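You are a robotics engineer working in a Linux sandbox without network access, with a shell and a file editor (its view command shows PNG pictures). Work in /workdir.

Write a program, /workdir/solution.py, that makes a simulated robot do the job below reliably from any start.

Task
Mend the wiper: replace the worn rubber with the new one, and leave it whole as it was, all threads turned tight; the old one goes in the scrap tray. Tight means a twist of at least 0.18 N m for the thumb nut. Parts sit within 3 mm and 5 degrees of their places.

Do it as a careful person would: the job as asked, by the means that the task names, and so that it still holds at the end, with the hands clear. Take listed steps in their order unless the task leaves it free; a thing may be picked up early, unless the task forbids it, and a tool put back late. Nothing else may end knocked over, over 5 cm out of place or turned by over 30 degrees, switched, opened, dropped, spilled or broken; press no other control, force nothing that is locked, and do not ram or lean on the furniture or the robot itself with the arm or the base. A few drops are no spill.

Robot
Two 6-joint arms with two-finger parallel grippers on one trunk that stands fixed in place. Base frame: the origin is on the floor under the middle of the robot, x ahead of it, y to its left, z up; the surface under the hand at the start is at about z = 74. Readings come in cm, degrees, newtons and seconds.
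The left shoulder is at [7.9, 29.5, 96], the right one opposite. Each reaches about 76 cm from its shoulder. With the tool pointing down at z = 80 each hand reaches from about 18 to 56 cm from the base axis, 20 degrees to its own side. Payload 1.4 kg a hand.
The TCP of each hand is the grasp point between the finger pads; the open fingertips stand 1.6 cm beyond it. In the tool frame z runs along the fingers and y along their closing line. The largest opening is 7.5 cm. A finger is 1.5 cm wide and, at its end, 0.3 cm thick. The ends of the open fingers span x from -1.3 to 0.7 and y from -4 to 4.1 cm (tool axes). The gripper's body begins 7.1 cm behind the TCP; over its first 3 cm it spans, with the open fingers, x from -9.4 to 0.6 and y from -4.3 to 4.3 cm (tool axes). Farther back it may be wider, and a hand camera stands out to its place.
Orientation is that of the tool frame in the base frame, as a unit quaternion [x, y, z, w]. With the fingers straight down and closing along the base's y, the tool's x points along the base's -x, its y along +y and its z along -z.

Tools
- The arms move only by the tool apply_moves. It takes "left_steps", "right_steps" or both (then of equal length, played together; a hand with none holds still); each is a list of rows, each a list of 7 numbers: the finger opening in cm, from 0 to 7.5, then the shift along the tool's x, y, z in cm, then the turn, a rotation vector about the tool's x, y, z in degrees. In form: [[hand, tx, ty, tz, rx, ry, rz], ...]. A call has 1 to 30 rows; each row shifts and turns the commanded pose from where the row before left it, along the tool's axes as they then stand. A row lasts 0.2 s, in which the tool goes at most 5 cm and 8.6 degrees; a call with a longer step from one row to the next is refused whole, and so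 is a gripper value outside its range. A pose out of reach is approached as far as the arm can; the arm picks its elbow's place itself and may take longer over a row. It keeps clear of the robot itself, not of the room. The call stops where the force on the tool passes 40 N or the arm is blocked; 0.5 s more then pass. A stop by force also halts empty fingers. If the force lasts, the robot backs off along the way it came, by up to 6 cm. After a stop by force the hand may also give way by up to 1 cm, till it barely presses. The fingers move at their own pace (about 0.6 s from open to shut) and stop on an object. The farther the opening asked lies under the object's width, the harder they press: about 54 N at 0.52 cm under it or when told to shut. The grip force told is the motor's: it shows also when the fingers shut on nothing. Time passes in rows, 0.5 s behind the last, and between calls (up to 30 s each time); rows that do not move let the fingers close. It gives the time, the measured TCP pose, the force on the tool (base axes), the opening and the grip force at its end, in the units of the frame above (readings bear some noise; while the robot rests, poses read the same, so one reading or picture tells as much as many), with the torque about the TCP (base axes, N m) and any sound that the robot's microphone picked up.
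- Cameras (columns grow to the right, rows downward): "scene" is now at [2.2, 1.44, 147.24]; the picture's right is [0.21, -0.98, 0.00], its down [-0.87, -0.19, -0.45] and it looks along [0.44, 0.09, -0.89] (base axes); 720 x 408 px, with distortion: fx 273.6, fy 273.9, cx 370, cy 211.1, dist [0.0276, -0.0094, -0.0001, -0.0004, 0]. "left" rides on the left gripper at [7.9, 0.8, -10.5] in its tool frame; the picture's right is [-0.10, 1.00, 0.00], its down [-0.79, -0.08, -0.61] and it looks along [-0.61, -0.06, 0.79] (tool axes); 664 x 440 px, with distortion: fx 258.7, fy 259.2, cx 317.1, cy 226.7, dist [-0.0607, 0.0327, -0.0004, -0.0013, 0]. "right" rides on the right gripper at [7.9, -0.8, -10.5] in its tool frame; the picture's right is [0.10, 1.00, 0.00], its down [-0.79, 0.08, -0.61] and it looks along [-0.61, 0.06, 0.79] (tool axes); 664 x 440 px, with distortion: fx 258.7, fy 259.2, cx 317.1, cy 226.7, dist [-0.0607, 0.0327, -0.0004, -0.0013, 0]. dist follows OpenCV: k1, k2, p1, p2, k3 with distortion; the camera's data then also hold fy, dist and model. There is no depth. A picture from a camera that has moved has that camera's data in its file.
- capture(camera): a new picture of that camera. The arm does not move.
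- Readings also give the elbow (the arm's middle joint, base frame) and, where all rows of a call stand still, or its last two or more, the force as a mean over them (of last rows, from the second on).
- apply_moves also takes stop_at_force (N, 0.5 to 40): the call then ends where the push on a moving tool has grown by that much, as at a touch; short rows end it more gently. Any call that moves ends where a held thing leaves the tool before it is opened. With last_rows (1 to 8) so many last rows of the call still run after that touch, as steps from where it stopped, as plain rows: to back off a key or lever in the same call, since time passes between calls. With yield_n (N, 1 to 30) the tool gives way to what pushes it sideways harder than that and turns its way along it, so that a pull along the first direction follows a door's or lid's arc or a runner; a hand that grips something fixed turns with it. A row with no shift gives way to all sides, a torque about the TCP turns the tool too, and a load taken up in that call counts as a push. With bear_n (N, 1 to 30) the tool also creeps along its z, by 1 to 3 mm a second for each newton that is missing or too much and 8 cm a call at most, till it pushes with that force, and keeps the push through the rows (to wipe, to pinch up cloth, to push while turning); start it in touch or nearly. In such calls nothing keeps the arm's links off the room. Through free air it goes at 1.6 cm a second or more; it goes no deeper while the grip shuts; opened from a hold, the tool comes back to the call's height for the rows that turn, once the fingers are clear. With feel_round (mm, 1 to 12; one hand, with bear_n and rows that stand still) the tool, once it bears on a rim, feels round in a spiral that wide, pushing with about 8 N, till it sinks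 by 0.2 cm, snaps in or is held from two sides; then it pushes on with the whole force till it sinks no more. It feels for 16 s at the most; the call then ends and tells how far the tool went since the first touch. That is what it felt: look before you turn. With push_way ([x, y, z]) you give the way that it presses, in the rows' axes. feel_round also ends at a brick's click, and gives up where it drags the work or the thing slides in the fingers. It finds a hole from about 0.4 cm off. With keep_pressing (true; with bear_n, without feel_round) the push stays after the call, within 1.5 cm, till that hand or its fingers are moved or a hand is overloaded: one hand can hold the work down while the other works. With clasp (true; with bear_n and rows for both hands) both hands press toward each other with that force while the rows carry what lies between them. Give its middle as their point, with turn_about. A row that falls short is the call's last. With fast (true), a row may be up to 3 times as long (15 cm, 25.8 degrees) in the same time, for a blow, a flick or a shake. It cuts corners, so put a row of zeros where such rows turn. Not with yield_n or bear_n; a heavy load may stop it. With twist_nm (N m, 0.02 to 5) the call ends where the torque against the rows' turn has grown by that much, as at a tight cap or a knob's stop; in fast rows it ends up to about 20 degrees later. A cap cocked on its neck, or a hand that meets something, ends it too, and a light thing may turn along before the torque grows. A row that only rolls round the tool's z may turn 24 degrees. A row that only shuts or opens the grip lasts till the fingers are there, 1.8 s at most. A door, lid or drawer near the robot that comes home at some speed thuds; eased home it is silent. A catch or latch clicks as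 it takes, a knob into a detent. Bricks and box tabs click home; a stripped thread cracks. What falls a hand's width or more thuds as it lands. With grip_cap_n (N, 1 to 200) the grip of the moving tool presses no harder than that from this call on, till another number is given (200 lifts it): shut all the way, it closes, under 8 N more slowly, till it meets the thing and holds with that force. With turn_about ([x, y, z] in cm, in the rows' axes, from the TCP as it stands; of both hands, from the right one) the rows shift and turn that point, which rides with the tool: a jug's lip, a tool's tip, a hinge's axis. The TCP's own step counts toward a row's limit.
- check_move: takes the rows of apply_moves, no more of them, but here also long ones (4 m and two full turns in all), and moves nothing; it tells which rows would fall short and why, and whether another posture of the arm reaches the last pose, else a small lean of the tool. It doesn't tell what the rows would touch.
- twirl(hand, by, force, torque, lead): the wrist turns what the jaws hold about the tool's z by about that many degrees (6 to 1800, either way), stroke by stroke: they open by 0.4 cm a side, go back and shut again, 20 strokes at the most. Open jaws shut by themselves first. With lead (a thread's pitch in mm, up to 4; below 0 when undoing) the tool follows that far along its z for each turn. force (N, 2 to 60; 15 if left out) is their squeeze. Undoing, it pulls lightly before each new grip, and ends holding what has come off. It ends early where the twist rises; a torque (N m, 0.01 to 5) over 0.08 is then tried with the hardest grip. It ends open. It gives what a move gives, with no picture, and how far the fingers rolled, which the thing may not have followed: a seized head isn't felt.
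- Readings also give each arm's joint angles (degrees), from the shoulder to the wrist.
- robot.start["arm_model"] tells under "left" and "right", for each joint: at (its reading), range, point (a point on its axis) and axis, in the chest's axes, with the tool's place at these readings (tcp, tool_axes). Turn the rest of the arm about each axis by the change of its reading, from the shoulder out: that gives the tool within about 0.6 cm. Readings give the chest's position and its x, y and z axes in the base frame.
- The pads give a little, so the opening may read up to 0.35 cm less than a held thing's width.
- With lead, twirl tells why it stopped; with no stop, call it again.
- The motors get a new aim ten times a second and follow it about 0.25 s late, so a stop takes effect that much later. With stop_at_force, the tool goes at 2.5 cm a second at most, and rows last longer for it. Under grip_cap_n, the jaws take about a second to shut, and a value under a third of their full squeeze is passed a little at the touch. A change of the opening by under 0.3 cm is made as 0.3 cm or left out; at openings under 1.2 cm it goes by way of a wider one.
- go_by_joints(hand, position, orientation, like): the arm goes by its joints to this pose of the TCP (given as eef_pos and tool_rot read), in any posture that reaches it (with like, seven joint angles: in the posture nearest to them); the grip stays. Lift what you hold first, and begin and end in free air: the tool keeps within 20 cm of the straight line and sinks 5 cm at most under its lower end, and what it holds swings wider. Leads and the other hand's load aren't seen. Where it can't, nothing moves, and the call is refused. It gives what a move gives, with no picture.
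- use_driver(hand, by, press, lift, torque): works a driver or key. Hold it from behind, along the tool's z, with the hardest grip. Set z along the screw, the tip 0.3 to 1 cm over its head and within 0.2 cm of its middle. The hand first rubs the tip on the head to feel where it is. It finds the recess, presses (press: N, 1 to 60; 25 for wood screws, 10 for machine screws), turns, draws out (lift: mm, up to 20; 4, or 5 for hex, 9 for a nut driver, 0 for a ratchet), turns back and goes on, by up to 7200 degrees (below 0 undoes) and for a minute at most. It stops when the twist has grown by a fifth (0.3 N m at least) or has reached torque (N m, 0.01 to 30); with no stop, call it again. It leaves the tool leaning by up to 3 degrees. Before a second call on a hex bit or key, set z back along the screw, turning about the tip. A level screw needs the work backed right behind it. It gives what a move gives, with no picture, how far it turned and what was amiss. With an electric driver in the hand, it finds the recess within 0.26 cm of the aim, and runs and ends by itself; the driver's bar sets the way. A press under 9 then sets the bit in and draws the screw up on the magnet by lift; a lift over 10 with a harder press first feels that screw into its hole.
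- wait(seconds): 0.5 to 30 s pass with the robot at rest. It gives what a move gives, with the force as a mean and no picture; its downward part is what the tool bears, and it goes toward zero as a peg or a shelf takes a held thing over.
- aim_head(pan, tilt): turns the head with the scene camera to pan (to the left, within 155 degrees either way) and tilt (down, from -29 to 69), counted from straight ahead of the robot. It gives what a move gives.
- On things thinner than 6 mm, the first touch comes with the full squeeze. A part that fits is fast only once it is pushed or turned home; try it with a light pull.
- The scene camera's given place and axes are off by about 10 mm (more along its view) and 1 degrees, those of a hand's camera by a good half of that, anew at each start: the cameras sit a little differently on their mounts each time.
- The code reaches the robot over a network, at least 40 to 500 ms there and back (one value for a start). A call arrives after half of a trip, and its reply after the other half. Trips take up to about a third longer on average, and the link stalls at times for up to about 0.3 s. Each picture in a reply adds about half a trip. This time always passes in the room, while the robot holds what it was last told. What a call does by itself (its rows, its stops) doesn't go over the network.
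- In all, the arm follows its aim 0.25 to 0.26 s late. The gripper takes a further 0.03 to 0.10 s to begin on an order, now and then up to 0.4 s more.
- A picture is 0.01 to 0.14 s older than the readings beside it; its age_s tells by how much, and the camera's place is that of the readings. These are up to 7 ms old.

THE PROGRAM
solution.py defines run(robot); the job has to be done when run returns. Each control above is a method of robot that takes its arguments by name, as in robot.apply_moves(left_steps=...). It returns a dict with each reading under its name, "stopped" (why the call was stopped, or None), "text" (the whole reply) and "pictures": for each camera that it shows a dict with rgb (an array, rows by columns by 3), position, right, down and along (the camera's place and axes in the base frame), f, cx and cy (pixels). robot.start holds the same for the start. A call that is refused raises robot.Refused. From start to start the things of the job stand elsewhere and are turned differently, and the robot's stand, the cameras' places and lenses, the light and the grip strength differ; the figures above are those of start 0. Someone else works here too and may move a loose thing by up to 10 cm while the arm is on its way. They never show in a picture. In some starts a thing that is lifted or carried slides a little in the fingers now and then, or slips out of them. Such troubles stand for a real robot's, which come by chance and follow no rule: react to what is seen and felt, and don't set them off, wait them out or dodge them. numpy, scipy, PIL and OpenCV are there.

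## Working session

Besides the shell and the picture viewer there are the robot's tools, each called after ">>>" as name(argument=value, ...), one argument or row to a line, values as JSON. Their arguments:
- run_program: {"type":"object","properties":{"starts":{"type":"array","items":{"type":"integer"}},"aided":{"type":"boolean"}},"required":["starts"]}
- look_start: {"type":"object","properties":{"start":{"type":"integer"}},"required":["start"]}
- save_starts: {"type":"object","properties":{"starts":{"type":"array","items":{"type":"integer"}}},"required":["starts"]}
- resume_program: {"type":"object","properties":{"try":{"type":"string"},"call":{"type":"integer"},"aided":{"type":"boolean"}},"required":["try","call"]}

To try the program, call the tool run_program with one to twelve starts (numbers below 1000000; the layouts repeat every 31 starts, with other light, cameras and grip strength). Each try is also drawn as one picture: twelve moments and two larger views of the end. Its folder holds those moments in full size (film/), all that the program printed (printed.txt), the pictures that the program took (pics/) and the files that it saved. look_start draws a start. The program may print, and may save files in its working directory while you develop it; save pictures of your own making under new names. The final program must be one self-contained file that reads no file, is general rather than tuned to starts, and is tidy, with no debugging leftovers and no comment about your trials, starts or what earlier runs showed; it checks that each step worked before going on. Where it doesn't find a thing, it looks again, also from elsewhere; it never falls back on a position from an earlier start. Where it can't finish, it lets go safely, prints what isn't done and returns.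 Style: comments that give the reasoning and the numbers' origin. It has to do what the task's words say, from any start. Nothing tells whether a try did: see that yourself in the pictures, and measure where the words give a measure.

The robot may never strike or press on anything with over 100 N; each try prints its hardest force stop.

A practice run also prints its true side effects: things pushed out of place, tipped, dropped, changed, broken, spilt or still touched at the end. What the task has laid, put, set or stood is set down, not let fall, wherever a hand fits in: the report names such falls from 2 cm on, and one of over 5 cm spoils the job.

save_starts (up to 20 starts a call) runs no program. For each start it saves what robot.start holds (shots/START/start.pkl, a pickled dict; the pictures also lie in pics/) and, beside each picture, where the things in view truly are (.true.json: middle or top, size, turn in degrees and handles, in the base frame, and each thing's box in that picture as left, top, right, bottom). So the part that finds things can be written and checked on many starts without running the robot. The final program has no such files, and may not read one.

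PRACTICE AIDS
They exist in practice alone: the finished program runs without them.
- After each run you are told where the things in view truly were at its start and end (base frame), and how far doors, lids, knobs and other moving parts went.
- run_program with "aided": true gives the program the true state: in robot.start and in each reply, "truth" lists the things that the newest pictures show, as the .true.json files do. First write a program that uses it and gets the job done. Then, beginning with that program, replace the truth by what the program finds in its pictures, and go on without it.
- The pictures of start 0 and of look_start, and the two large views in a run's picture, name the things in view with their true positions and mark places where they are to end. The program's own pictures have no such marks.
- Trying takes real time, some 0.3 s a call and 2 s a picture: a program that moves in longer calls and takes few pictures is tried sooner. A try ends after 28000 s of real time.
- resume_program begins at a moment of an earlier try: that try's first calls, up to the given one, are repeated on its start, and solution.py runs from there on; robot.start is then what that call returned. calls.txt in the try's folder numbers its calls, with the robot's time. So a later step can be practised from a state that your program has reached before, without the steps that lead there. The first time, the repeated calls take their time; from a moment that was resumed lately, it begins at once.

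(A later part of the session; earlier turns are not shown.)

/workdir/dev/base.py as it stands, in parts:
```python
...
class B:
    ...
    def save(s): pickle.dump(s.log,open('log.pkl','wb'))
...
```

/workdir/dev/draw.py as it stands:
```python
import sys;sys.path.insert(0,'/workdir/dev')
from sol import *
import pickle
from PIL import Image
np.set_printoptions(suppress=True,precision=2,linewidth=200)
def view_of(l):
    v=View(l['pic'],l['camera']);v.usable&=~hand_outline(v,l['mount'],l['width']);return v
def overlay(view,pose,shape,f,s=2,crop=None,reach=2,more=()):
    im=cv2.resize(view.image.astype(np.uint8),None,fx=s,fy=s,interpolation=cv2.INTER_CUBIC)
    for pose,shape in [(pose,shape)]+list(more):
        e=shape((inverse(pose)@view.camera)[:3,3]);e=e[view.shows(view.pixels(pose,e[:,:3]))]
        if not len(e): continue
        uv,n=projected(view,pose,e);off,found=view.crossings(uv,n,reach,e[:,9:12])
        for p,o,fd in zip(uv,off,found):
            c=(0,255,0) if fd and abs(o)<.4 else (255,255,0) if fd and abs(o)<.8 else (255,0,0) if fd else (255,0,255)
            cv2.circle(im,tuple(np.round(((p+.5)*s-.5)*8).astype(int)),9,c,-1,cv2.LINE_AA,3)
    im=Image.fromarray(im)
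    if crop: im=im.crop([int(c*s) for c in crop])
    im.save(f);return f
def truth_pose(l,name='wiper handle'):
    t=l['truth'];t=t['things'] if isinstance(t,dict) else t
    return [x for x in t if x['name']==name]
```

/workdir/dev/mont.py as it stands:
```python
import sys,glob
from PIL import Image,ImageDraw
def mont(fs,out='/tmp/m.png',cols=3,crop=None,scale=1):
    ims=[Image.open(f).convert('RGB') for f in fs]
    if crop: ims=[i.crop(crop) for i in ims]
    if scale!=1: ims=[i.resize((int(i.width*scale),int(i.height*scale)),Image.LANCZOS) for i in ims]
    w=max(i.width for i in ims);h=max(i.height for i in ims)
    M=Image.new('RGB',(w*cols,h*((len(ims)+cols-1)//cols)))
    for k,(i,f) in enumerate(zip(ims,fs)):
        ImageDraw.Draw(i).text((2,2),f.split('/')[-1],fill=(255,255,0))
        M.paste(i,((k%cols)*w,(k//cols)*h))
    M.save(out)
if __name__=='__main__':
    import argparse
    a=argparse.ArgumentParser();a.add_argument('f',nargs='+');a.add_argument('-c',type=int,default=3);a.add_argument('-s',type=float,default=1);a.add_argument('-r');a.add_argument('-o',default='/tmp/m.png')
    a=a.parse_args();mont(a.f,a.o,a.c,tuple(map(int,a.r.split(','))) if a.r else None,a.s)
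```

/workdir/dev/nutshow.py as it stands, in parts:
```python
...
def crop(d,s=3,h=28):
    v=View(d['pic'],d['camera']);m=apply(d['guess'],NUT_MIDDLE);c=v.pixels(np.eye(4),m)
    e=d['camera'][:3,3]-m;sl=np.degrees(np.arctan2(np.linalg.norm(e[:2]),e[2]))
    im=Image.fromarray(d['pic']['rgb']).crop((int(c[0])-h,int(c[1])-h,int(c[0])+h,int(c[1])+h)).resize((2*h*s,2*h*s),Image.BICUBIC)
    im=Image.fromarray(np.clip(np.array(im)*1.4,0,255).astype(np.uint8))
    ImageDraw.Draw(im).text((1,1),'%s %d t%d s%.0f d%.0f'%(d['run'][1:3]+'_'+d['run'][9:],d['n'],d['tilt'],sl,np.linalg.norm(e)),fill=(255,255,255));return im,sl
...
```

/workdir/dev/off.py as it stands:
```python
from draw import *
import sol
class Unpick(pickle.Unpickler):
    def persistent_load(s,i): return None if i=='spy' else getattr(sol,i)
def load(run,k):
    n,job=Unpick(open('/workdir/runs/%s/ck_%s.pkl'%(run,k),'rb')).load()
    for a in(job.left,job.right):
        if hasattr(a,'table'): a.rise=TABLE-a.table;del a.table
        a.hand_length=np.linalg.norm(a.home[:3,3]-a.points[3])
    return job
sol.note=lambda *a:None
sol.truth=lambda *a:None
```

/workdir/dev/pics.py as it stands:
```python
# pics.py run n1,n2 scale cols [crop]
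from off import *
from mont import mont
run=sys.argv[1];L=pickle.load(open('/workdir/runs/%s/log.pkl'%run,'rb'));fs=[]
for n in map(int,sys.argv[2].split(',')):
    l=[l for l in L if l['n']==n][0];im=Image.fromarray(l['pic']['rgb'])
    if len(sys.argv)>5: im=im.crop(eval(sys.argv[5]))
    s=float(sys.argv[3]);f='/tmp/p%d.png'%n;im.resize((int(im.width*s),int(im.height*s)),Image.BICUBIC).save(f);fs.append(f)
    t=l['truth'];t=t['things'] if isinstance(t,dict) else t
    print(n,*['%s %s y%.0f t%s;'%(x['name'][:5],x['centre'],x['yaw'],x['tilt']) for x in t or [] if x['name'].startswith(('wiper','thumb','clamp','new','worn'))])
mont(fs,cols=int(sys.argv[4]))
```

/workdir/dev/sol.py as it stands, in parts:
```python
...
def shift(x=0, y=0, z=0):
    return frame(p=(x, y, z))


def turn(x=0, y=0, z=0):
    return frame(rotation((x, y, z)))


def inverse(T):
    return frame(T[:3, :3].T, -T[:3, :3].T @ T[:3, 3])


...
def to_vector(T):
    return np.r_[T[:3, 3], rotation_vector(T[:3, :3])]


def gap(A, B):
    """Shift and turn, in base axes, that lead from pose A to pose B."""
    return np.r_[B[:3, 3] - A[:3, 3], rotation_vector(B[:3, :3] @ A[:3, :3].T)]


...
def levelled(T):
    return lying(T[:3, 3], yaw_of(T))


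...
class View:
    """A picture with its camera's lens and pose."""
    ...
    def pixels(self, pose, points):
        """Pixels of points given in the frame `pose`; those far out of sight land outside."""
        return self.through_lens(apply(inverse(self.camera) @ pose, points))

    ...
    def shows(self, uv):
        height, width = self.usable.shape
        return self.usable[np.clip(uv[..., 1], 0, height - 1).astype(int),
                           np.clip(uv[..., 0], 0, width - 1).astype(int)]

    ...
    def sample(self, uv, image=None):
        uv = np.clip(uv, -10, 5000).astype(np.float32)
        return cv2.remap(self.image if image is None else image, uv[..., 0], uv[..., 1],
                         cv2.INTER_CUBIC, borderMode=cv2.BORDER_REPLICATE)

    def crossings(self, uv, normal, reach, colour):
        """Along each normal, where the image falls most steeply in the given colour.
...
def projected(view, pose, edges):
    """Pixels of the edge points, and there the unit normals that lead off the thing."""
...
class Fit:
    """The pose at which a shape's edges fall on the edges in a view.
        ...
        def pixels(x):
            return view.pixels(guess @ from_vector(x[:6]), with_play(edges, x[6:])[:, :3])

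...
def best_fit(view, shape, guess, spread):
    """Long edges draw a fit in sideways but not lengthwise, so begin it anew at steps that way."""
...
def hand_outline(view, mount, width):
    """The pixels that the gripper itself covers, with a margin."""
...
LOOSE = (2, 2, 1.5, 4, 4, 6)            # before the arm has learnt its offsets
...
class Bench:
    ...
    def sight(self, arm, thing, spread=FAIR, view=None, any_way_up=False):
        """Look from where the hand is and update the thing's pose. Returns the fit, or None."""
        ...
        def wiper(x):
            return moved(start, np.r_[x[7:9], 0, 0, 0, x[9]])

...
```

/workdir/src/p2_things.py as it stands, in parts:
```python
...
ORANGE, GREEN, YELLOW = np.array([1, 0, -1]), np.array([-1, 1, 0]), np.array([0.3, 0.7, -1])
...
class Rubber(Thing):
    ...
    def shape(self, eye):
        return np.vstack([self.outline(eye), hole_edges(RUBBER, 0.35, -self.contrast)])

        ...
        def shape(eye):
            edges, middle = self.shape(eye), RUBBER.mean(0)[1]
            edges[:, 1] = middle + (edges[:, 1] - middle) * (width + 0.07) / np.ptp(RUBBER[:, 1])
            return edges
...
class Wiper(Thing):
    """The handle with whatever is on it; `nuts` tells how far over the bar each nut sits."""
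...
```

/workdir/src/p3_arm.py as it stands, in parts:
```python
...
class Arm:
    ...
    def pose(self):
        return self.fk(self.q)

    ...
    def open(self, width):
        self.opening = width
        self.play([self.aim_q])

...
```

View /tmp/m.png

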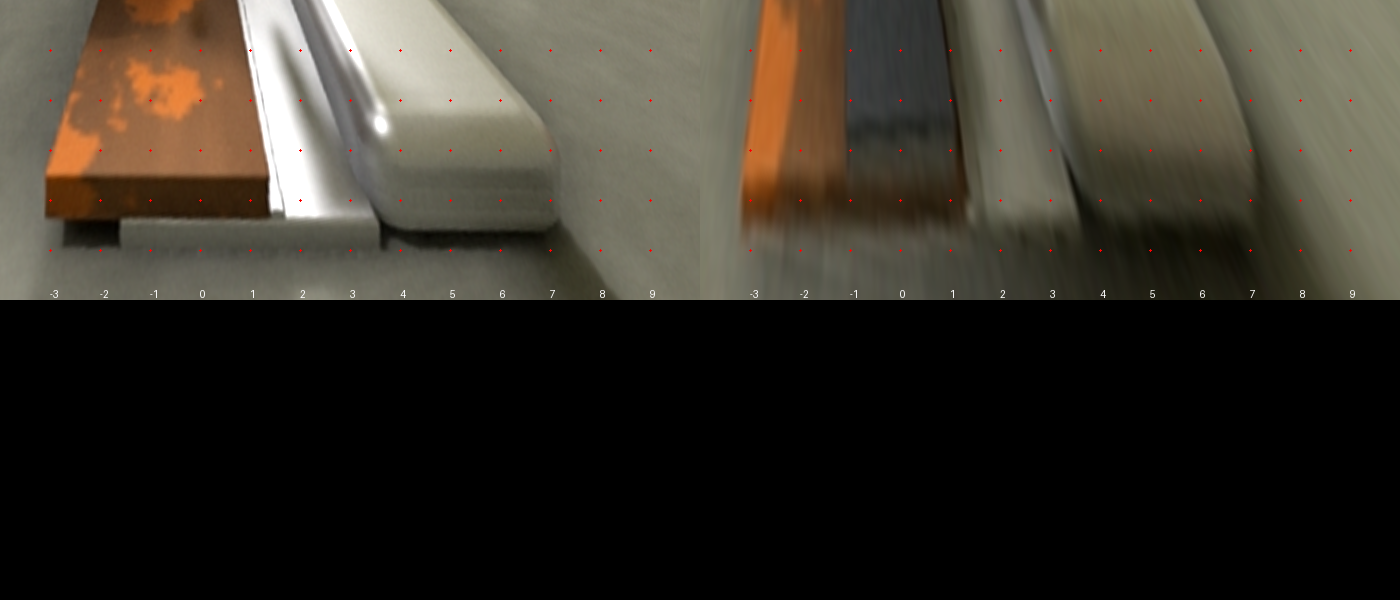

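```bash
cd /workdir; cat /tmp/x.py; grep -h -E "slide (left|right)|took wiper" runs/06[567]_*/notes.txt | awk '{$1="";print}' | grep -A1 "slide" | grep -v '^--' | paste - - | head -90
```

```text
import sys; sys.path.insert(0,'/workdir/dev')
from off import *
import glob
from PIL import ImageDraw
c=[]
for r in sorted(glob.glob('/workdir/runs/067_*'))[:8]:
    for l in pickle.load(open(r+'/log.pkl','rb')):
        for s in l.get('sights',[]):
            if s['thing']=='wiper' and s['fit'] and s['fit'][1]>0.85 and not s['hidden']:
                P=s['fit'][0];e=(inverse(P)@l['camera'])[:3,3];v=View(l['pic'],l['camera']);v.usable&=~hand_outline(v,l['mount'],l['width'])
                x=11*np.sign(e[0]);pts=[(x,y,z) for y in(0,4,8) for z in(0,3)]
                if abs(e[0])>13 and v.shows(v.pixels(P,pts)).all():
                    d=e-[x,4,1];c.append((abs(d[0])/np.linalg.norm(d)**2,r,l['n'],v,P,x))
c.sort(key=lambda t:-t[0]);ims=[]
for _,r,n,v,P,x in c[:40:10]:
    y,z=np.meshgrid(np.arange(-4,10,0.02),np.arange(5,-1,-0.02))
    im=Image.fromarray(np.clip(v.sample(v.pixels(P,np.stack([np.full_like(y,x),y,z],-1)))*1.3,0,255).astype(np.uint8));d=ImageDraw.Draw(im)
    for yy in range(-3,10):
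        d.text(((yy+4)*50,288),str(yy))
        for zz in range(0,5): d.ellipse(((yy+4)*50-1,(5-zz)*50-1,(yy+4)*50+1,(5-zz)*50+1),fill=(255,0,0))
    ims.append(im);print(r[-10:],n,(inverse(P)@v.camera)[:3,3])
W=Image.new('RGB',(1400,600))
for i,im in enumerate(ims): W.paste(im,(i%2*700,i//2*300))
W.save('/tmp/m.png')
 slide left [ 0.55 5.65 2.81 -0. -160. -0. ]	 took wiper 4.19 [-0.06 0.06 0.3 -0.18 0.16 0.19]
 slide left [ 0.55 5.65 2.81 -0. -160. -0. ]	 took wiper 4.19 [-0.07 -0.03 0.26 -0.47 0.47 0.45]
 slide left [ -0. 5.65 2.7 0. 180. 0. ]	 took wiper 4.18 [-0.01 -0.16 -0.07 0.01 0.26 0.07]
 slide left [ -0. 5.65 2.7 0. 180. 0. ]	 took wiper 4.18 [ 0.01 -0.02 0.2 -0.11 0.16 0.18]
 slide left [ -0.28 5.65 2.78 0. 170. 0. ]	 took wiper 4.18 [-0.06 -0.12 0.25 0.02 0.06 -0.08]
 slide left [ -0.28 5.65 2.78 0. 170. 0. ]	 took wiper 4.18 [-0.1 -0.09 0.14 0.07 0.1 0.08]
 slide right [ 0.55 5.65 2.81 -177.27 0. 31.26]	 took wiper 4.18 [-0.27 0.15 -0.26 0.1 0.38 0.07]
 slide right [ 0.55 5.65 2.81 -177.27 0. 31.26]	 took wiper 4.17 [-0.03 0.14 0.28 0.02 -0.01 0.11]
 slide right [ 0. 5.65 2.7 -180. 0. 0. ]	 took wiper 4.18 [-0.01 -0.01 0.3 -0.17 0.19 -0.4 ]
 slide right [ 0. 5.65 2.7 -180. 0. 0. ]	 took wiper 4.18 [-0.12 0.01 0.17 -0.04 0.36 0.01]
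 slide right [ 0. 5.65 2.7 -180. 0. 0. ]	 took wiper 4.17 [-0.04 0.17 0.28 0.43 -0.04 -0.13]
 slide right [ 0. 5.65 2.7 -180. 0. 0. ]	 took wiper 4.17 [-0.08 0.07 0.12 -0.06 0.31 -0.06]
 slide left [ -0. 5.65 2.7 0. 180. 0. ]	 took wiper 4.18 [-0.14 -0.19 0.27 -0.2 0.15 -0.04]
 slide left [ -0. 5.65 2.7 0. 180. 0. ]	 took wiper 4.2 [-0.08 0.03 0.12 -0.12 0.28 0.16]
 slide left [ -0. 5.65 2.7 0. 180. 0. ]	 took wiper 4.18 [ 0.08 0.04 0.23 -0.14 -0.02 0.2 ]
 slide left [ -0. 5.65 2.7 0. 180. 0. ]	 took wiper 4.18 [-0.05 0.02 0.07 -0.24 0.39 0.06]
 slide left [ -0. 5.65 2.7 0. 180. 0. ]	 took wiper 4.18 [-0.05 -0.15 0.27 -0.06 -0.02 0.2 ]
 slide left [ -0. 5.65 2.7 0. 180. 0. ]	 took wiper 4.18 [ 0.02 -0.01 0.27 -0.38 0.21 0.3 ]
 slide right [ 0. 5.65 2.7 -180. 0. 0. ]	 took wiper 4.18 [-0.07 0.09 0.24 0.09 0.33 -0.03]
 slide right [ 0. 5.65 2.7 -180. 0. 0. ]	 took wiper 4.18 [-0.07 0.1 0.17 0.22 0.19 -0.19]
 slide right [ 0. 5.65 2.7 -180. 0. 0. ]	 took wiper 4.17 [-0.01 0.13 0.22 0.38 0.23 -0. ]
 slide right [ 0. 5.65 2.7 -180. 0. 0. ]	 took wiper 4.2 [-0.15 0.08 0.1 0.1 0.51 0.05]
 slide left [ -2.28 5.65 2.78 0. 170. 0. ]	 took wiper 4.18 [-0.01 -0.12 0.2 0.03 -0.03 -0.06]
 slide left [ -2.28 5.65 2.78 0. 170. 0. ]	 took wiper 4.18 [-0.03 -0.16 0.31 0.02 -0.03 -0.02]
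 slide left [ -0.28 5.65 2.78 0. 170. 0. ]	 took wiper 4.18 [-0.09 -0.06 0.21 0.44 0.22 -0.18]
 slide right [ 0. 5.65 2.7 -180. 0. 0. ]	 took wiper 4.18 [-0.16 0.16 0.29 0.45 0.21 0.13]
 slide left [ -0.8 5.65 2.79 0. 150. 0. ]	 took wiper 4.22 [-0.28 -0.12 -0.27 0.3 0.53 -0.18]
 slide left [ -0.8 5.65 2.79 0. 150. 0. ]	 took wiper 4.18 [-0.03 -0.07 0.19 0.25 0.21 -0.03]
 slide left [ -0. 5.57 2.85 -0. 179.94 4.71]	 took wiper 4.2 [-0.07 -0.04 0.08 -0.19 0.41 0.13]
 slide left [ -0. 5.57 2.85 -0. 179.94 4.71]	 took wiper 4.2 [ 0. -0.03 0.24 -0.01 0.42 0.32]
 slide right [ 0. 5.65 2.7 -180. 0. 0. ]	 took wiper 4.17 [-0.04 -0.13 0.16 -0.08 0.3 -0.4 ]
 slide right [ 0. 5.65 2.7 -180. 0. 0. ]	 took wiper 4.17 [-0.02 0.15 0.25 0.23 0.25 0.01]
 slide right [ 0. 5.65 2.7 -180. 0. 0. ]	 took wiper 4.19 [-0.07 -0.02 0.17 0.18 0.16 -0.26]
 slide right [ 0. 5.65 2.7 -180. 0. 0. ]	 took wiper 4.19 [-0.06 0.06 0.23 0.21 0.16 -0.12]
 slide right [ 0. 5.65 2.7 -180. 0. 0. ]	 took wiper 4.19 [ 0. -0. 0.24 0.26 0.31 -0.33]
 slide right [ 0. 5.65 2.7 -180. 0. 0. ]	 took wiper 4.19 [-0.13 -0.03 -0.15 -0.16 0.62 -0.12]
 slide left [ -0.8 5.65 2.79 0. 150. 0. ]	 took wiper 4.18 [-0.13 -0.08 0.06 0.09 0.04 -0.11]
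 slide left [ -0.8 5.65 2.79 0. 150. 0. ]	 took wiper 4.18 [-0.12 0.01 0.29 0.14 0.18 0.18]
 slide right [ 0.28 5.65 2.78 -179.32 0. 15.69]	 took wiper 4.17 [ 0.03 0.13 0.27 0.15 -0.13 -0.08]
 slide right [ 0.28 5.65 2.78 -179.32 0. 15.69]	 took wiper 4.17 [-0.02 0.08 0.27 -0.11 -0.01 -0.07]
 slide right [ 6.8 5.51 3.09 -168.25 -2.36 45.08]	 took wiper 4.21 [-0.01 0.14 0.2 -0.21 0.05 -0.04]
 slide right [ 6.8 5.51 3.09 -168.25 -2.36 45.08]	 took wiper 4.23 [ 0.09 -0.03 0.07 -0.44 0.1 -0.27]
 slide left [ -0.55 5.65 2.81 0. 160. 0. ]	 took wiper 4.16 [-0. -0.12 0.28 -0.14 0.04 -0.07]
 slide left [ -0.55 5.65 2.81 0. 160. 0. ]	 took wiper 4.19 [-0.1 -0.09 0.11 0.23 0.23 -0.16]
 slide left [ -0.55 5.65 2.81 0. 160. 0. ]	 took wiper 4.18 [-0.08 -0.13 0.11 0.2 -0.07 -0.22]
 slide left [ -0.55 5.65 2.81 0. 160. 0. ]	 took wiper 4.18 [-0.05 0.06 0.14 0.09 0.43 0.16]
 slide right [ 0. 5.65 2.7 -180. 0. 0. ]	 took wiper 4.18 [-0.11 -0.06 -0.09 -0.27 0.32 0.04]
 slide right [ 0. 5.65 2.7 -180. 0. 0. ]	 took wiper 4.18 [-0.11 0.14 0.23 0.5 0.18 0.13]
 slide left [ 0.28 5.65 2.78 -0. -170. -0. ]	 took wiper 4.17 [-0.02 0.02 0.29 -0.08 0.21 0.04]
 slide left [ 0.28 5.65 2.78 -0. -170. -0. ]	 took wiper 4.2 [ 0.25 -0.14 0.44 0.3 0.28 0.02]
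 slide right [ 0.28 5.65 2.78 -179.32 0. 15.69]	 took wiper 4.18 [-0.15 -0.04 0.15 -0.14 0.44 -0. ]
 slide right [ 0.28 5.65 2.78 -179.32 0. 15.69]	 took wiper 4.18 [-0.07 0.08 0.24 0.08 0.14 -0.1 ]
 slide right [ 0. 5.65 2.7 -180. 0. 0. ]	 took wiper 4.19 [-0.01 0.15 0.22 0.08 0.02 -0.06]
 slide right [ 0. 5.65 2.7 -180. 0. 0. ]	 took wiper 4.19 [-0.04 0.07 0.2 0.27 0.18 -0.08]
 slide right [ 6.8 5.58 2.94 -171.06 -1.2 45.84]	 took wiper 4.22 [-0.07 0.07 -0.12 -0.12 -0. -0.04]
 slide right [ 6.8 5.58 2.94 -171.06 -1.2 45.84]	 took wiper 4.19 [ 0.02 -0.07 0.08 -0.58 0.07 -0.1 ]
 slide right [ 0.28 5.65 2.78 -179.32 0. 15.69]	 took wiper 4.19 [-0. 0.16 0.28 0.29 0.05 -0.01]
 slide right [ 0.28 5.65 2.78 -179.32 0. 15.69]	 took wiper 4.19 [-0.1 0.13 0.23 -0.13 0.06 0.03]
 slide left [ -0.28 5.65 2.78 0. 170. 0. ]	 took wiper 4.21 [-0.03 -0.01 0.2 -0.06 -0.32 0.08]
 slide left [ -0. 5.65 2.7 0. 180. 0. ]	 took wiper 4.21 [-0.01 -0.02 0.36 -0.28 0.32 0.04]
 slide left [ -0.28 5.65 2.78 0. 170. 0. ]	 took wiper 4.19 [-0.12 -0.03 -0.06 0.16 0.07 0.06]
 slide left [ -0.55 5.65 2.81 0. 160. 0. ]	 took wiper 4.18 [-0.09 -0.08 0.1 0.32 0.22 -0.01]
 slide left [ -0.55 5.65 2.81 0. 160. 0. ]	 took wiper 4.18 [ 0.01 -0.09 0.27 0.11 0.33 0.2 ]
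 slide right [ 0.55 5.65 2.81 -177.27 0. 31.26]	 took wiper 4.17 [-0.05 0.17 0.28 -0.08 0.17 0.22]
 slide right [ 0.28 5.65 2.78 -179.32 0. 15.69]	 took wiper 4.17 [-0.09 0.08 0.18 0.05 0.08 -0.27]
 slide left [ -0.55 5.65 2.81 0. 160. 0. ]	 took wiper 4.17 [-0.08 -0.06 0.28 -0.1 -0.07 -0.06]
 slide left [ -0.55 5.65 2.81 0. 160. 0. ]	 took wiper 4.19 [-0.1 0.01 -0.02 0.29 0.22 -0.42]
 slide left [ -0.55 5.65 2.81 0. 160. 0. ]	 took wiper 4.17 [-0.03 -0.18 0. 0.13 0.12 -0.22]
 slide left [ -0.55 5.65 2.81 0. 160. 0. ]	 took wiper 4.17 [-0.13 0.01 -0.05 0.2 0.58 -0.1 ]
 slide right [ 0. 5.65 2.7 -180. 0. 0. ]	 took wiper 4.16 [-0.07 0.02 0.34 0.24 0.43 -0.13]
 slide right [ 0. 5.65 2.7 -180. 0. 0. ]	 took wiper 4.16 [-0.06 0.35 0.3 0.5 0.19 -0.37]
 slide left [ -0. 5.4 3.14 -0. 179.45 14.12]	 took wiper 0.0 [ 0.05 0.14 0.61 0.08 -0.19 0.46]
 slide left [ -0.28 5.32 3.36 1.56 169.12 17.77]	 took wiper 0.07 [-0.66 0.25 0.31 0.95 1.45 0.3 ]
 slide right [ 6.8 5.58 2.94 -171.06 -1.2 45.84]	 slide left [ -0. 5.32 3.28 -0. 179.01 18.82]
 took wiper 0.0 [-0.28 0.32 0.38 0.38 0.48 0.74]	 slide right [ 6.8 5.36 3.37 -162.61 -4.58 43.57]
 slide right [ 6.8 5.36 3.37 -162.61 -4.58 43.57]	 took wiper 0.0 [-0.07 0.36 0.21 0.36 -0.19 0.3 ]
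 slide right [ 6.8 5.36 3.37 -162.61 -4.58 43.57]	 slide right [ 6.8 5.36 3.37 -162.61 -4.58 43.57]
```

```bash
cd /workdir; cat > /tmp/x2.py <<'E'
import sys; sys.path.insert(0,'/workdir/dev')
from off import *
import glob
from PIL import ImageDraw
y,z=np.meshgrid(np.arange(-4,10,0.01),np.arange(5,-1,-0.01));acc=np.zeros(y.shape);bins={}
for r in sorted(glob.glob('/workdir/runs/06[67]_*')):
    for l in pickle.load(open(r+'/log.pkl','rb')):
        for s in l.get('sights',[]):
            if s['thing']=='wiper' and s['fit'] and s['fit'][1]>0.85 and not s['hidden'] and s['bar']:
                P=levelled(s['fit'][0]);e=(inverse(P)@l['camera'])[:3,3]
                a=np.degrees(np.arctan2(e[1]-5.4,e[2]-1.5));k=int(a//7)
                if len(bins.setdefault(k,[]))>=3: continue
                v=View(l['pic'],l['camera']);v.usable&=~hand_outline(v,l['mount'],l['width'])
                xs=[x for x in np.arange(-9,9.1,1) if v.shows(v.pixels(P,[(x,yy,zz) for yy in(2,5,8.5) for zz in(0,3)])).all()]
                if len(xs)<5: continue
                th=np.arctan2(y-e[1],e[2]-z);t=np.linspace(th.min(),th.max(),1500)
                pts=np.stack(np.broadcast_arrays(np.array(xs)[:,None],e[1]+np.tan(t)*(e[2]-1.5),1.5),-1)
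                p=np.log(v.sample(v.pixels(P,pts)).mean(2).clip(0)+10).mean(0);d=np.abs(np.gradient(cv2.GaussianBlur(p[None],(0,0),2)[0]))
                pk=(d>=np.roll(d,1))&(d>np.roll(d,-1))&(d>0.003)
                d=cv2.GaussianBlur((pk*1.0)[None],(0,0),1.5)[0];bins[k].append(np.interp(th,t,d))
for k,b in sorted(bins.items()):
    if b: acc+=np.mean(b,0);print(k*7,len(b),end='; ')
im=Image.fromarray((np.clip(acc/np.percentile(acc,99.8),0,1)*255).astype(np.uint8)).convert('RGB');d=ImageDraw.Draw(im)
for yy in range(-3,10):
    d.text(((yy+4)*100,588),str(yy),fill=(255,255,0))
    for zz in range(0,5): d.ellipse(((yy+4)*100-2,(5-zz)*100-2,(yy+4)*100+2,(5-zz)*100+2),fill=(255,0,0))
im.save('/tmp/m.png')
E
python3 /tmp/x2.py
```

```text
-49 3; -42 3; -35 3; -28 3; -21 3; -14 3; -7 3; 0 3; 7 3; 
```

View /tmp/m.png

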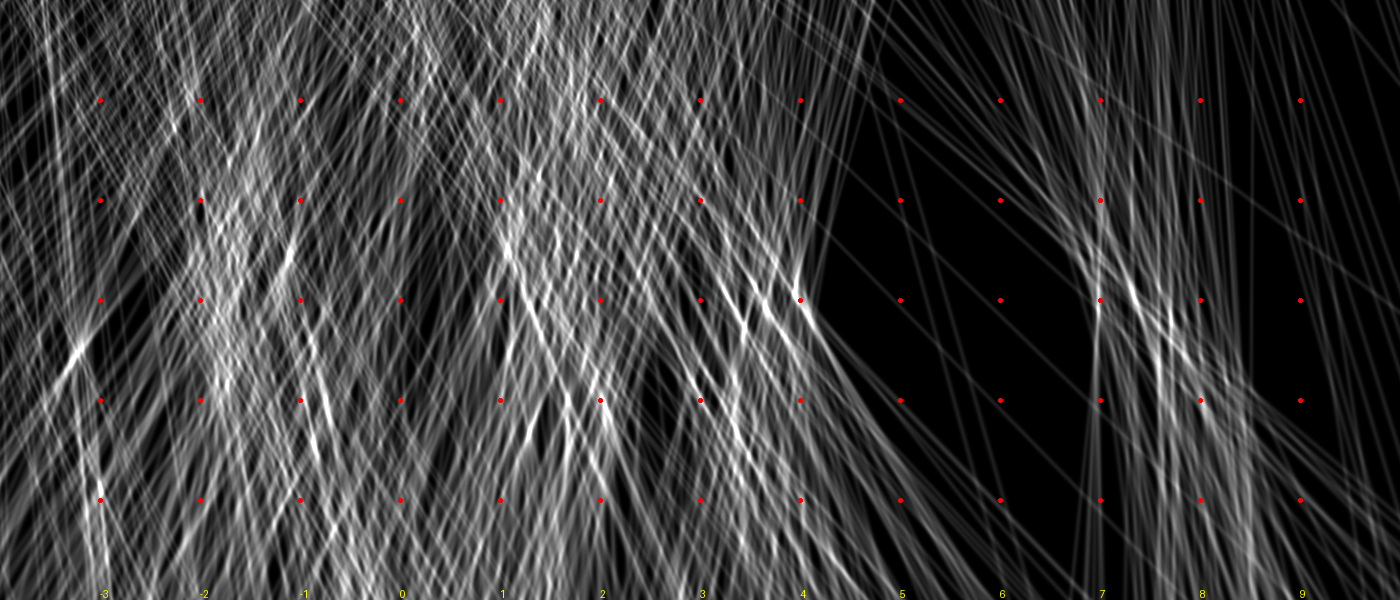

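```bash
cd /workdir; sed -n 35,46p runs/067_start2044/notes.txt | cut -c1-260; grep -n -i -E "stop" runs/067_start2044/calls.txt | head; sed -n 50,62p runs/067_start2044/calls.txt | cut -c1-200; cat > /tmp/x3.py <<'E'
import sys; sys.path.insert(0,'/workdir/dev')
from off import *
np.set_printoptions(suppress=True,precision=2,linewidth=200)
L=pickle.load(open('/workdir/runs/067_start2044/log.pkl','rb'))
for l in L:
    if l['arm']=='right' and l['n']<104: print(l['n'],l['q'],[(to_vector(s['fit'][0]),s['fit'][1]) for s in l['sights'] if s['fit']],[ (t['centre'],t['yaw']) for t in (l['truth']['things'] if isinstance(l['truth'],dict) else l['truth']) if t['name']=='clamp bar'])
E
python3 /tmp/x3.py; cd dev; python3 pics.py 067_start2044 56,52,98,100 1 2
```

```text
52|87 slide right [   6.8     5.58    2.94 -171.06   -1.2    45.84]
56|106 sight wiper [-0.53  1.6   1.96 -3.51  0.03 -3.38] 0.59 107
   > 57 apply_moves stopped in row 25 (right hand): the force on the tool passed its limit at 40 N (the readings are from after the stop); the commanded pose is now the measured one
57|114 TROUBLE Stuck('the right arm is stopped on its way') travel:1154 < take:1323 < slide_wiper:1632 < bring_wiper:1668
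   > 59 apply_moves stopped in row 10 (right hand): the force on the tool passed its limit at 40 N (the readings are from after the stop); the commanded pose is now the measured one
60|118 TROUBLE Stuck('the right arm cannot reach that far') play:903 < ease:946 < move:954 < travel:1148 < park:1159 < use:1163 < find:1251 < slide_wiper:1622 < bring_wiper:1668
   > 62 apply_moves stopped in row 10 (right hand): the force on the tool passed its limit at 40 N (the readings are from after the stop); the commanded pose is now the measured one
   > 64 apply_moves stopped in row 12 (right hand): the force on the tool passed its limit at 40 N (the readings are from after the stop); the commanded pose is now the measured one
64|126 TROUBLE Stuck('the right arm is stopped on its way') travel:1154 < park:1159 < use:1163 < find:1251 < slide_wiper:1622 < bring_wiper:1668
71|140 sight wiper [ 0.33 -1.92 -2.06  3.25  0.04  3.15] 0.94 154
71|140 slid [-21.08 -10.64   0.22   0.06  -0.26  25.2 ]
   T; wiper [55.5, 9.2, 75.8] y-116 t0; new r [60.9, -21.1, 75.0] y-46 t0; scrap [64.4, 32.4, 75.1] y-85 t0; spare [64.4, -20.0, 74.3] y-90 t0
50 84.4 s apply_moves
51 87.4 s apply_moves
52 87.6 s capture
53 100.9 s apply_moves
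54 101.8 s go_by_joints
55 105.7 s apply_moves
56 106.0 s capture
57 113.5 s apply_moves
58 114.4 s apply_moves
59 117.0 s apply_moves
60 118.0 s go_by_joints
61 118.9 s apply_moves
62 121.6 s apply_moves
56 [39.45 31.28 79.35 39.86 91.11  1.3 ] [(array([  52.75,   12.56,   75.83,   -2.32,   -3.15, -118.33]), np.float64(0.5944444444444444))] [([52.7, 10.5, 76.0], -116.0)]
86 [38.11 32.92 76.48 40.78 90.8   1.32] [(array([  54.34,   12.04,   75.64,   -3.71,   -1.27, -119.16]), np.float64(0.5833333333333334))] [([54.1, 9.9, 76.0], -115.0)]
98 [37.95 32.09 78.16 40.27 90.99  1.31] [(array([  54.28,   11.77,   75.9 ,   -2.43,   -3.76, -118.46]), np.float64(0.5789473684210527))] [([54.1, 9.9, 76.0], -115.0)]
100 [ 36.2   64.56  33.86  49.98  90.19 -28.51] [(array([  54.92,   11.88,   76.32,    0.33,   -0.05, -115.62]), np.float64(0.631578947368421))] [([54.1, 9.9, 76.0], -115.0)]
102 [ 34.07  65.64  44.14  38.51  85.01 -31.82] [(array([  54.08,   10.86,   75.91,    0.93,    1.33, -114.84]), np.float64(0.5576923076923077))] [([54.1, 9.9, 76.0], -115.0)]
56 wiper [55.5, 9.2, 75.8] y-116 t0; new r [60.9, -21.1, 75.0] y-46 t0; clamp [52.7, 10.5, 76.0] y-116 t0; thumb [55.4, 15.9, 77.2] y-116 t0; thumb [50.1, 5.1, 77.2] y-116 t0; worn  [51.9, 10.9, 75.0] y-116 t0;
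52 wiper [55.5, 9.2, 75.8] y-116 t0; new r [60.9, -21.1, 75.0] y-46 t0; clamp [52.7, 10.5, 76.0] y-116 t0; thumb [55.4, 15.9, 77.2] y-116 t0; thumb [50.1, 5.1, 77.2] y-116 t0; worn  [51.9, 10.9, 75.0] y-116 t0; wiper [88.5, 7.5, 87.3] y-90 t0;
98 wiper [56.9, 8.6, 75.8] y-115 t0; new r [60.9, -21.1, 75.0] y-46 t0; clamp [54.1, 9.9, 76.0] y-115 t0; thumb [56.7, 15.3, 77.2] y-115 t0; thumb [51.6, 4.5, 77.2] y-115 t0; worn  [53.3, 10.3, 75.0] y-115 t0; wiper [88.5, 7.5, 87.3] y-90 t0;
100 wiper [56.9, 8.6, 75.8] y-115 t0; new r [60.9, -21.1, 75.0] y-46 t0; clamp [54.1, 9.9, 76.0] y-115 t0; thumb [56.7, 15.3, 77.2] y-115 t0; thumb [51.6, 4.5, 77.2] y-115 t0; worn  [53.3, 10.3, 75.0] y-115 t0; wiper [88.5, 7.5, 87.3] y-90 t0;
```

View /tmp/m.png

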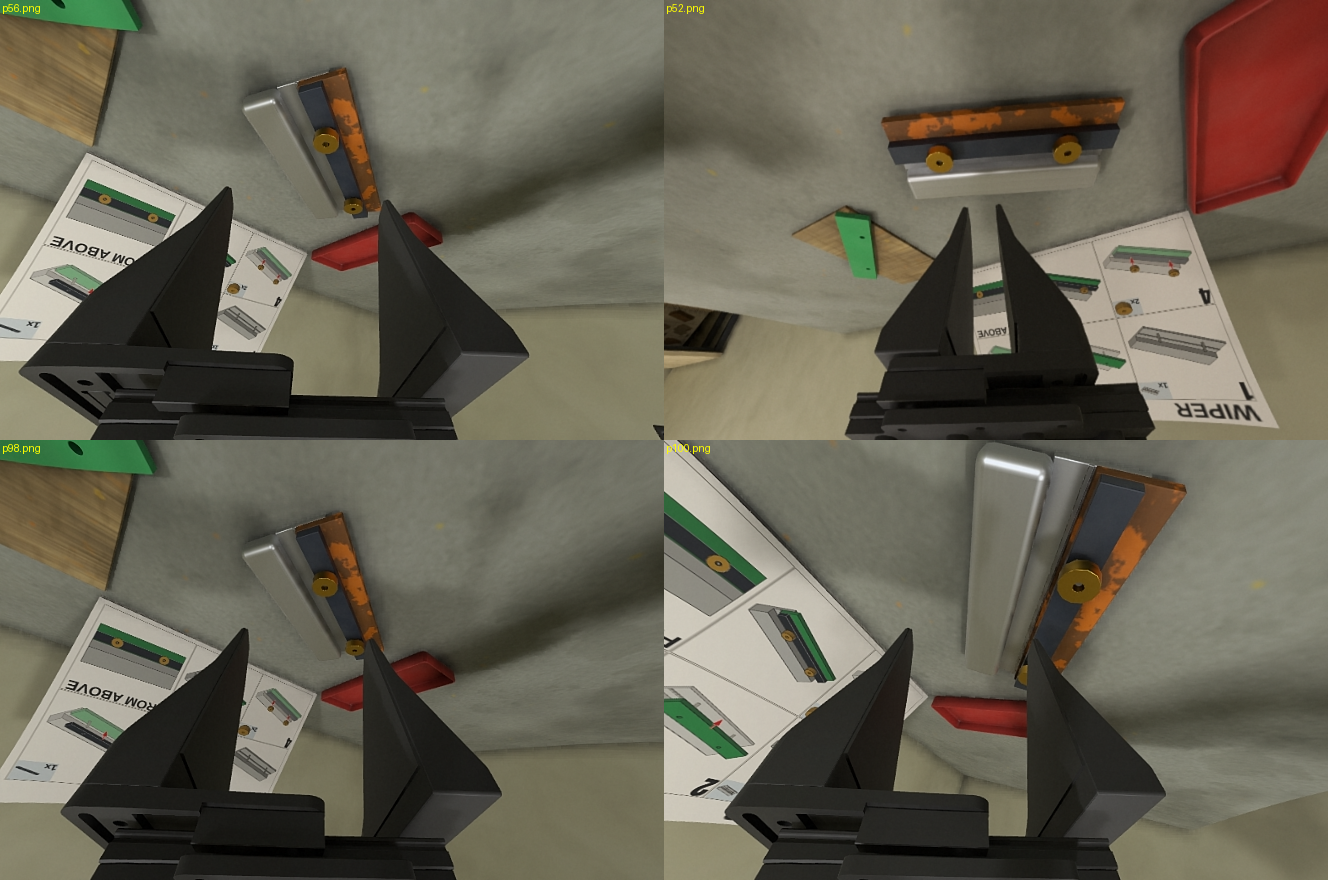

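```bash
cd /workdir; cat dev/draw.py; grep -E "mount" runs/067_start2044/notes.txt; cat > /tmp/x3.py <<'E'
import sys; sys.path.insert(0,'/workdir/dev')
from off import *
from PIL import ImageDraw
np.set_printoptions(suppress=True,precision=2,linewidth=200)
L=pickle.load(open('/workdir/runs/067_start2044/log.pkl','rb'));job=load('067_start2044',2);ims=[]
for n in (56,100):
    l=[l for l in L if l['n']==n][0];s=l['sights'][0];v=View(l['pic'],l['camera']);v.usable&=~hand_outline(v,l['mount'],l['width'])
    P=s['fit'][0];f=Fit(v,job.wiper.shape,P,(3,3,3,10,10,10));print(n,f.share,gap(P,f.pose));P=f.pose
    e=job.wiper.shape((inverse(P)@v.camera)[:3,3]);uv,nrm=projected(v,P,e);off,found=v.crossings(uv,nrm,1.5,e[:,9:12]);good=found&(abs(off)<0.8)
    x0,y0=(uv.min(0)-15).astype(int);x1,y1=(uv.max(0)+15).astype(int);k=900//(y1-y0)
    im=Image.fromarray(l['pic']['rgb']).crop((x0,y0,x1,y1)).resize(((x1-x0)*k,(y1-y0)*k),Image.BICUBIC);d=ImageDraw.Draw(im)
    for (u,w),g,sh in zip(uv,good,v.shows(uv)):
        if sh: a,b=(u-x0+.5)*k,(w-y0+.5)*k;d.ellipse((a-2,b-2,a+2,b+2),fill=(0,255,0) if g else (255,0,255))
    ims.append(im)
W=Image.new('RGB',(sum(i.width for i in ims),900));x=0
for i in ims: W.paste(i,(x,0));x+=i.width
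W.save('/tmp/m.png')
E
python3 /tmp/x3.py
```

```text
import sys;sys.path.insert(0,'/workdir/dev')
from sol import *
import pickle
from PIL import Image
np.set_printoptions(suppress=True,precision=2,linewidth=200)
def view_of(l):
    v=View(l['pic'],l['camera']);v.usable&=~hand_outline(v,l['mount'],l['width']);return v
def overlay(view,pose,shape,f,s=2,crop=None,reach=2,more=()):
    im=cv2.resize(view.image.astype(np.uint8),None,fx=s,fy=s,interpolation=cv2.INTER_CUBIC)
    for pose,shape in [(pose,shape)]+list(more):
        e=shape((inverse(pose)@view.camera)[:3,3]);e=e[view.shows(view.pixels(pose,e[:,:3]))]
        if not len(e): continue
        uv,n=projected(view,pose,e);off,found=view.crossings(uv,n,reach,e[:,9:12])
        for p,o,fd in zip(uv,off,found):
            c=(0,255,0) if fd and abs(o)<.4 else (255,255,0) if fd and abs(o)<.8 else (255,0,0) if fd else (255,0,255)
            cv2.circle(im,tuple(np.round(((p+.5)*s-.5)*8).astype(int)),9,c,-1,cv2.LINE_AA,3)
    im=Image.fromarray(im)
    if crop: im=im.crop([int(c*s) for c in crop])
    im.save(f);return f
def truth_pose(l,name='wiper handle'):
    t=l['truth'];t=t['things'] if isinstance(t,dict) else t
    return [x for x in t if x['name']==name]
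3|3 mount [0.99]
6|7 mount [1.]
56 0.5944444444444444 [-0.05 -0.09  0.07 -0.3  -0.02 -0.2 ]
100 0.8376068376068376 [ 0.33  0.68  0.27  5.56 -2.98 -1.01]
```

View /tmp/m.png

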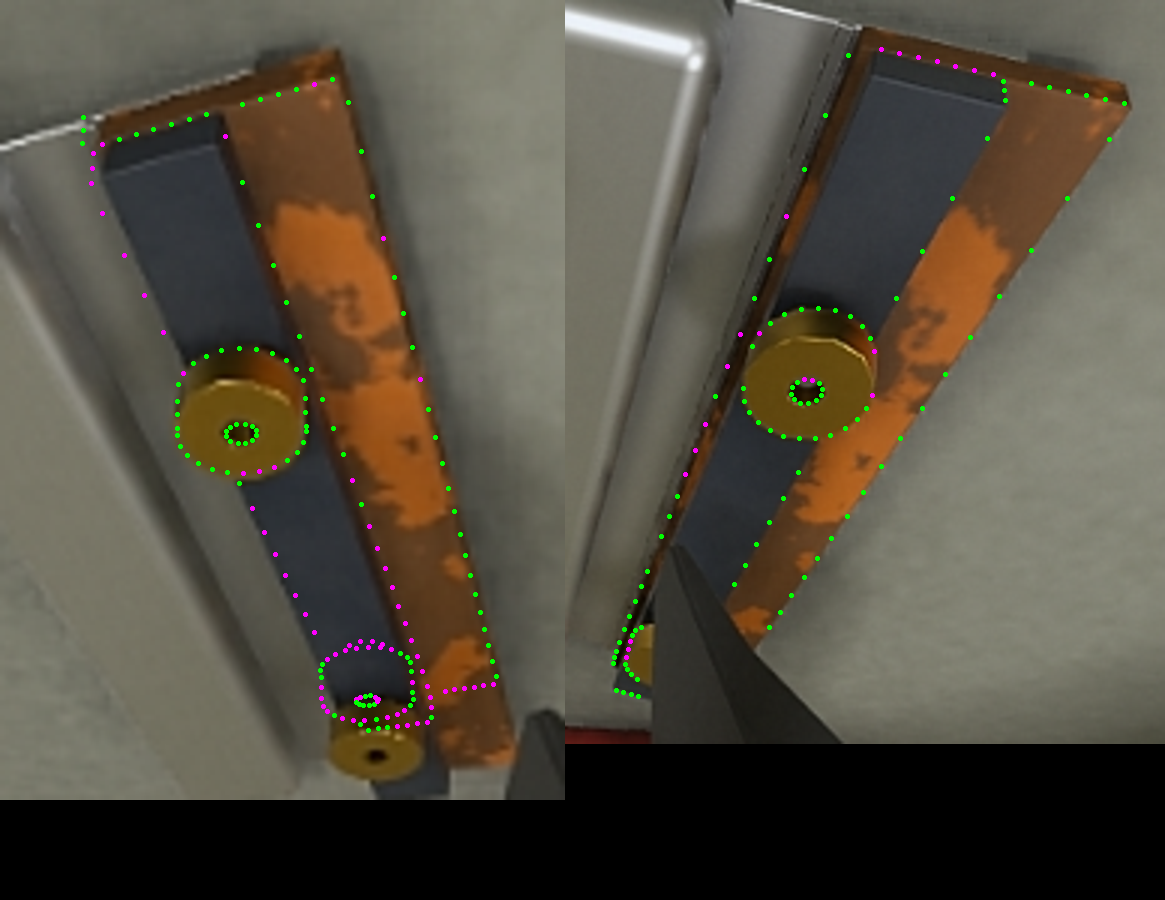

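```bash
cd /workdir; cat > /tmp/x4.py <<'E'
import sys; sys.path.insert(0,'/workdir/dev')
from off import *
import glob,time
def best2(view, shape, guess, spread):
    fit=best_fit(view,shape,guess,spread)
    fits=[fit]
    if 0.25<fit.share<0.75:
        fits+=[Fit(view,shape,fit.pose@shift(x)@turn(y=k*spread[4])@shift(-x),spread) for x in (-8,8) for k in (-2,-1,1,2)]
    return max(fits,key=lambda f:f.merit)
for r in sorted(glob.glob('/workdir/runs/06[567]_*')):
    for l in pickle.load(open(r+'/log.pkl','rb')):
        for s in l.get('sights',[]):
            if s['thing']=='wiper' and s['spread']==LOOSE and (not s['fit'] or s['fit'][1]<0.75) and not s['hidden']:
                w=Wiper(s['rubber'] and Rubber('x',s['rubber'],GREEN if s['rubber']=='green' else ORANGE));w.bar=s['bar'];w.nuts=s['nuts']
                v=view_of(l);g=levelled(s['fit'][0] if s['fit'] else s['pose']);a=best_fit(v,w.shape,g,LOOSE);b=best2(v,w.shape,g,LOOSE)
                print(r[-13:],l['n'],l['stage'],l['arm'],'%.2f'%(s['fit'][1] if s['fit'] else 0),'%.2f -> %.2f'%(a.share,b.share),to_vector(inverse(a.pose)@b.pose),to_vector(inverse(levelled(b.pose))@b.pose)[3:5], '%.1f'%b.pose[2,3])
E
time python3 /tmp/x4.py
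```

```text
066_start1037 47 3 right 0.61 0.92 -> 0.92 [0. 0. 0. 0. 0. 0.] [-0.74 -3.3 ] 73.0
067_start2044 56 2 right 0.59 0.75 -> 0.75 [0. 0. 0. 0. 0. 0.] [0.14 3.52] 76.3
067_start2044 86 2 right 0.58 0.93 -> 0.93 [0. 0. 0. 0. 0. 0.] [-1.19  5.84] 76.5
067_start2044 98 2 right 0.58 0.93 -> 0.93 [0. 0. 0. 0. 0. 0.] [-0.94  5.78] 76.6
067_start2044 122 2 right 0.00 0.42 -> 0.46 [ 0.47 -0.23  0.8   2.07  1.52  0.78] [4.77 1.06] 76.8
067_start2044 128 2 right 0.00 0.40 -> 0.52 [ 1.75 -0.59  2.52 -1.89 -7.18 -2.82] [-0.53 -3.63] 75.5
067_start2044 137 2 right 0.00 0.31 -> 0.39 [ 0.04 -0.34  0.91  1.26 -1.05 -0.22] [ 3.81 -0.23] 77.0
067_start2044 143 2 right 0.00 0.40 -> 0.44 [ 0.07 -0.21  0.63  1.34  3.13  1.27] [3.72 5.04] 77.1
real	0m7.742s
user	0m6.132s
sys	0m1.540s
```

```bash
cd /workdir; cat > /tmp/x4.py <<'E'
import sys; sys.path.insert(0,'/workdir/dev')
from off import *
import glob,time,copy
old=sol.best_fit
def mk(kind):
  def best2(view, shape, guess, spread):
    fit=old(view,shape,guess,spread)
    fits=[fit]
    if 0.25<fit.share<0.75:
        if kind==1: fits+=[old(view,shape,levelled(fit.pose),spread)]
        if kind==2: fits+=[old(view,shape,fit.pose,spread)]
        if kind==3: fits+=[old(view,shape,levelled(fit.pose)@turn(y=k*spread[4]),spread) for k in(-1.5,0,1.5)]
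        if kind==4: fits+=[Fit(view,shape,fit.pose@shift(x)@turn(y=k*spread[4])@shift(-x),spread) for x in (-8,8) for k in (-2,-1,1,2)]
        if kind==5: fits+=[Fit(view,shape,fit.pose@shift(x)@turn(y=k*spread[4])@shift(-x),spread,(16,12,8,6,4,3,2,2,1.5)) for x in (0,) for k in (-1,0,1)]
    return max(fits,key=lambda f:f.merit)
  return best2
job=load('067_start2044',2)
for r in ('066_start1037','067_start2044'):
    for l in pickle.load(open('/workdir/runs/'+r+'/log.pkl','rb')):
        for s in l.get('sights',[]):
            if s['thing']=='wiper' and l['arm']=='right' and (not s['fit'] or s['fit'][1]<0.75) and not s['hidden']:
                out=[]
                for kind in range(6):
                    w=Wiper(s['rubber'] and Rubber('x',s['rubber'],GREEN if s['rubber']=='green' else ORANGE));w.bar=s['bar'];w.nuts=s['nuts'];w.pose=s['pose']
                    sol.best_fit=mk(kind);sol.SEEN=0;t=time.time();f=job.sight(None,w,s['spread'],view_of(l));out.append('%.2f (%.1fs)'%(f.share,time.time()-t))
                print(r[-9:],l['n'],l['stage'],s['spread'][2],*out)
E
time python3 /tmp/x4.py
```

```text
start1037 47 3 1.5 0.61 (2.0s) 0.92 (0.6s) 0.92 (0.6s) 0.92 (0.9s) 0.92 (0.5s) 0.92 (0.4s)
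start2044 56 2 1.5 0.59 (2.0s) 0.77 (2.9s) 0.97 (0.6s) 0.96 (1.2s) 0.97 (1.1s) 0.97 (0.9s)
start2044 86 2 1.5 0.58 (1.9s) 0.94 (0.6s) 0.74 (2.8s) 0.94 (1.2s) 0.95 (1.1s) 0.61 (2.1s)
start2044 98 2 1.5 0.58 (1.9s) 0.91 (0.6s) 0.96 (0.6s) 0.94 (1.2s) 0.91 (1.1s) 0.92 (0.9s)
start2044 100 2 0.5 0.63 (1.6s) 0.63 (2.1s) 0.63 (2.1s) 0.67 (3.2s) 0.71 (1.9s) 0.63 (1.7s)
start2044 102 2 0.5 0.56 (1.8s) 0.56 (2.6s) 0.68 (2.6s) 0.68 (4.2s) 0.69 (2.2s) 0.73 (2.0s)
start2044 122 2 1.5 0.52 (1.8s) 0.88 (0.6s) 0.64 (2.7s) 0.89 (1.1s) 0.89 (1.0s) 0.89 (0.9s)
start2044 128 2 1.5 0.52 (2.0s) 0.88 (1.3s) 0.58 (2.7s) 0.89 (2.4s) 0.86 (1.1s) 0.59 (2.1s)
start2044 137 2 1.5 0.53 (1.9s) 0.88 (1.3s) 0.55 (2.8s) 0.91 (2.5s) 0.89 (1.0s) 0.61 (2.3s)
start2044 143 2 1.5 0.54 (2.0s) 0.89 (0.6s) 0.83 (0.7s) 0.89 (1.4s) 0.89 (1.2s) 0.56 (2.2s)
real	1m37.973s
user	1m37.908s
sys	0m0.320s
```

```bash
cd /workdir; grep -n "GRIP\b\|PLATE" src/*.py | grep -v "FULL_GRIP\|NUT_GRIP"
```

```text
src/p2_things.py:10:PLATE = np.array([[-11, -1.6, 0], [11, 3.7, 0.6]])
src/p2_things.py:11:GRIP = np.array([[-11, 3.7, 0], [11, 7.6, 3.0]])
src/p2_things.py:261:        return abs(x) < BAR[1, 0] and BAR[1, 1] < y < GRIP[0, 1]
src/p2_things.py:270:            edges = np.vstack([top_edges(PLATE, ANY)] + [stud_edges(eye, u, PLATE[1, 2]) for u in STUDS])
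src/p2_things.py:271:            return unhidden(edges[edges[:, 1] < PLATE[1, 1] - 0.2], eye, [GRIP])
src/p2_things.py:283:        edges = unhidden(edges, eye, [GRIP] + [BAR] * self.bar + [NUT + foot for foot in feet])
src/p4_job.py:416:        way, middle = np.copysign(1, x), (BAR[1, 1] + GRIP[0, 1]) / 2
src/p5_job.py:79:        choices = itertools.product(ELBOWS, grasps(GRIP, 1.1, 12, 6), arms)
src/p5_job.py:96:            self.take(arm, self.wiper, grasp, GRIP, ROUGH, 30)
```

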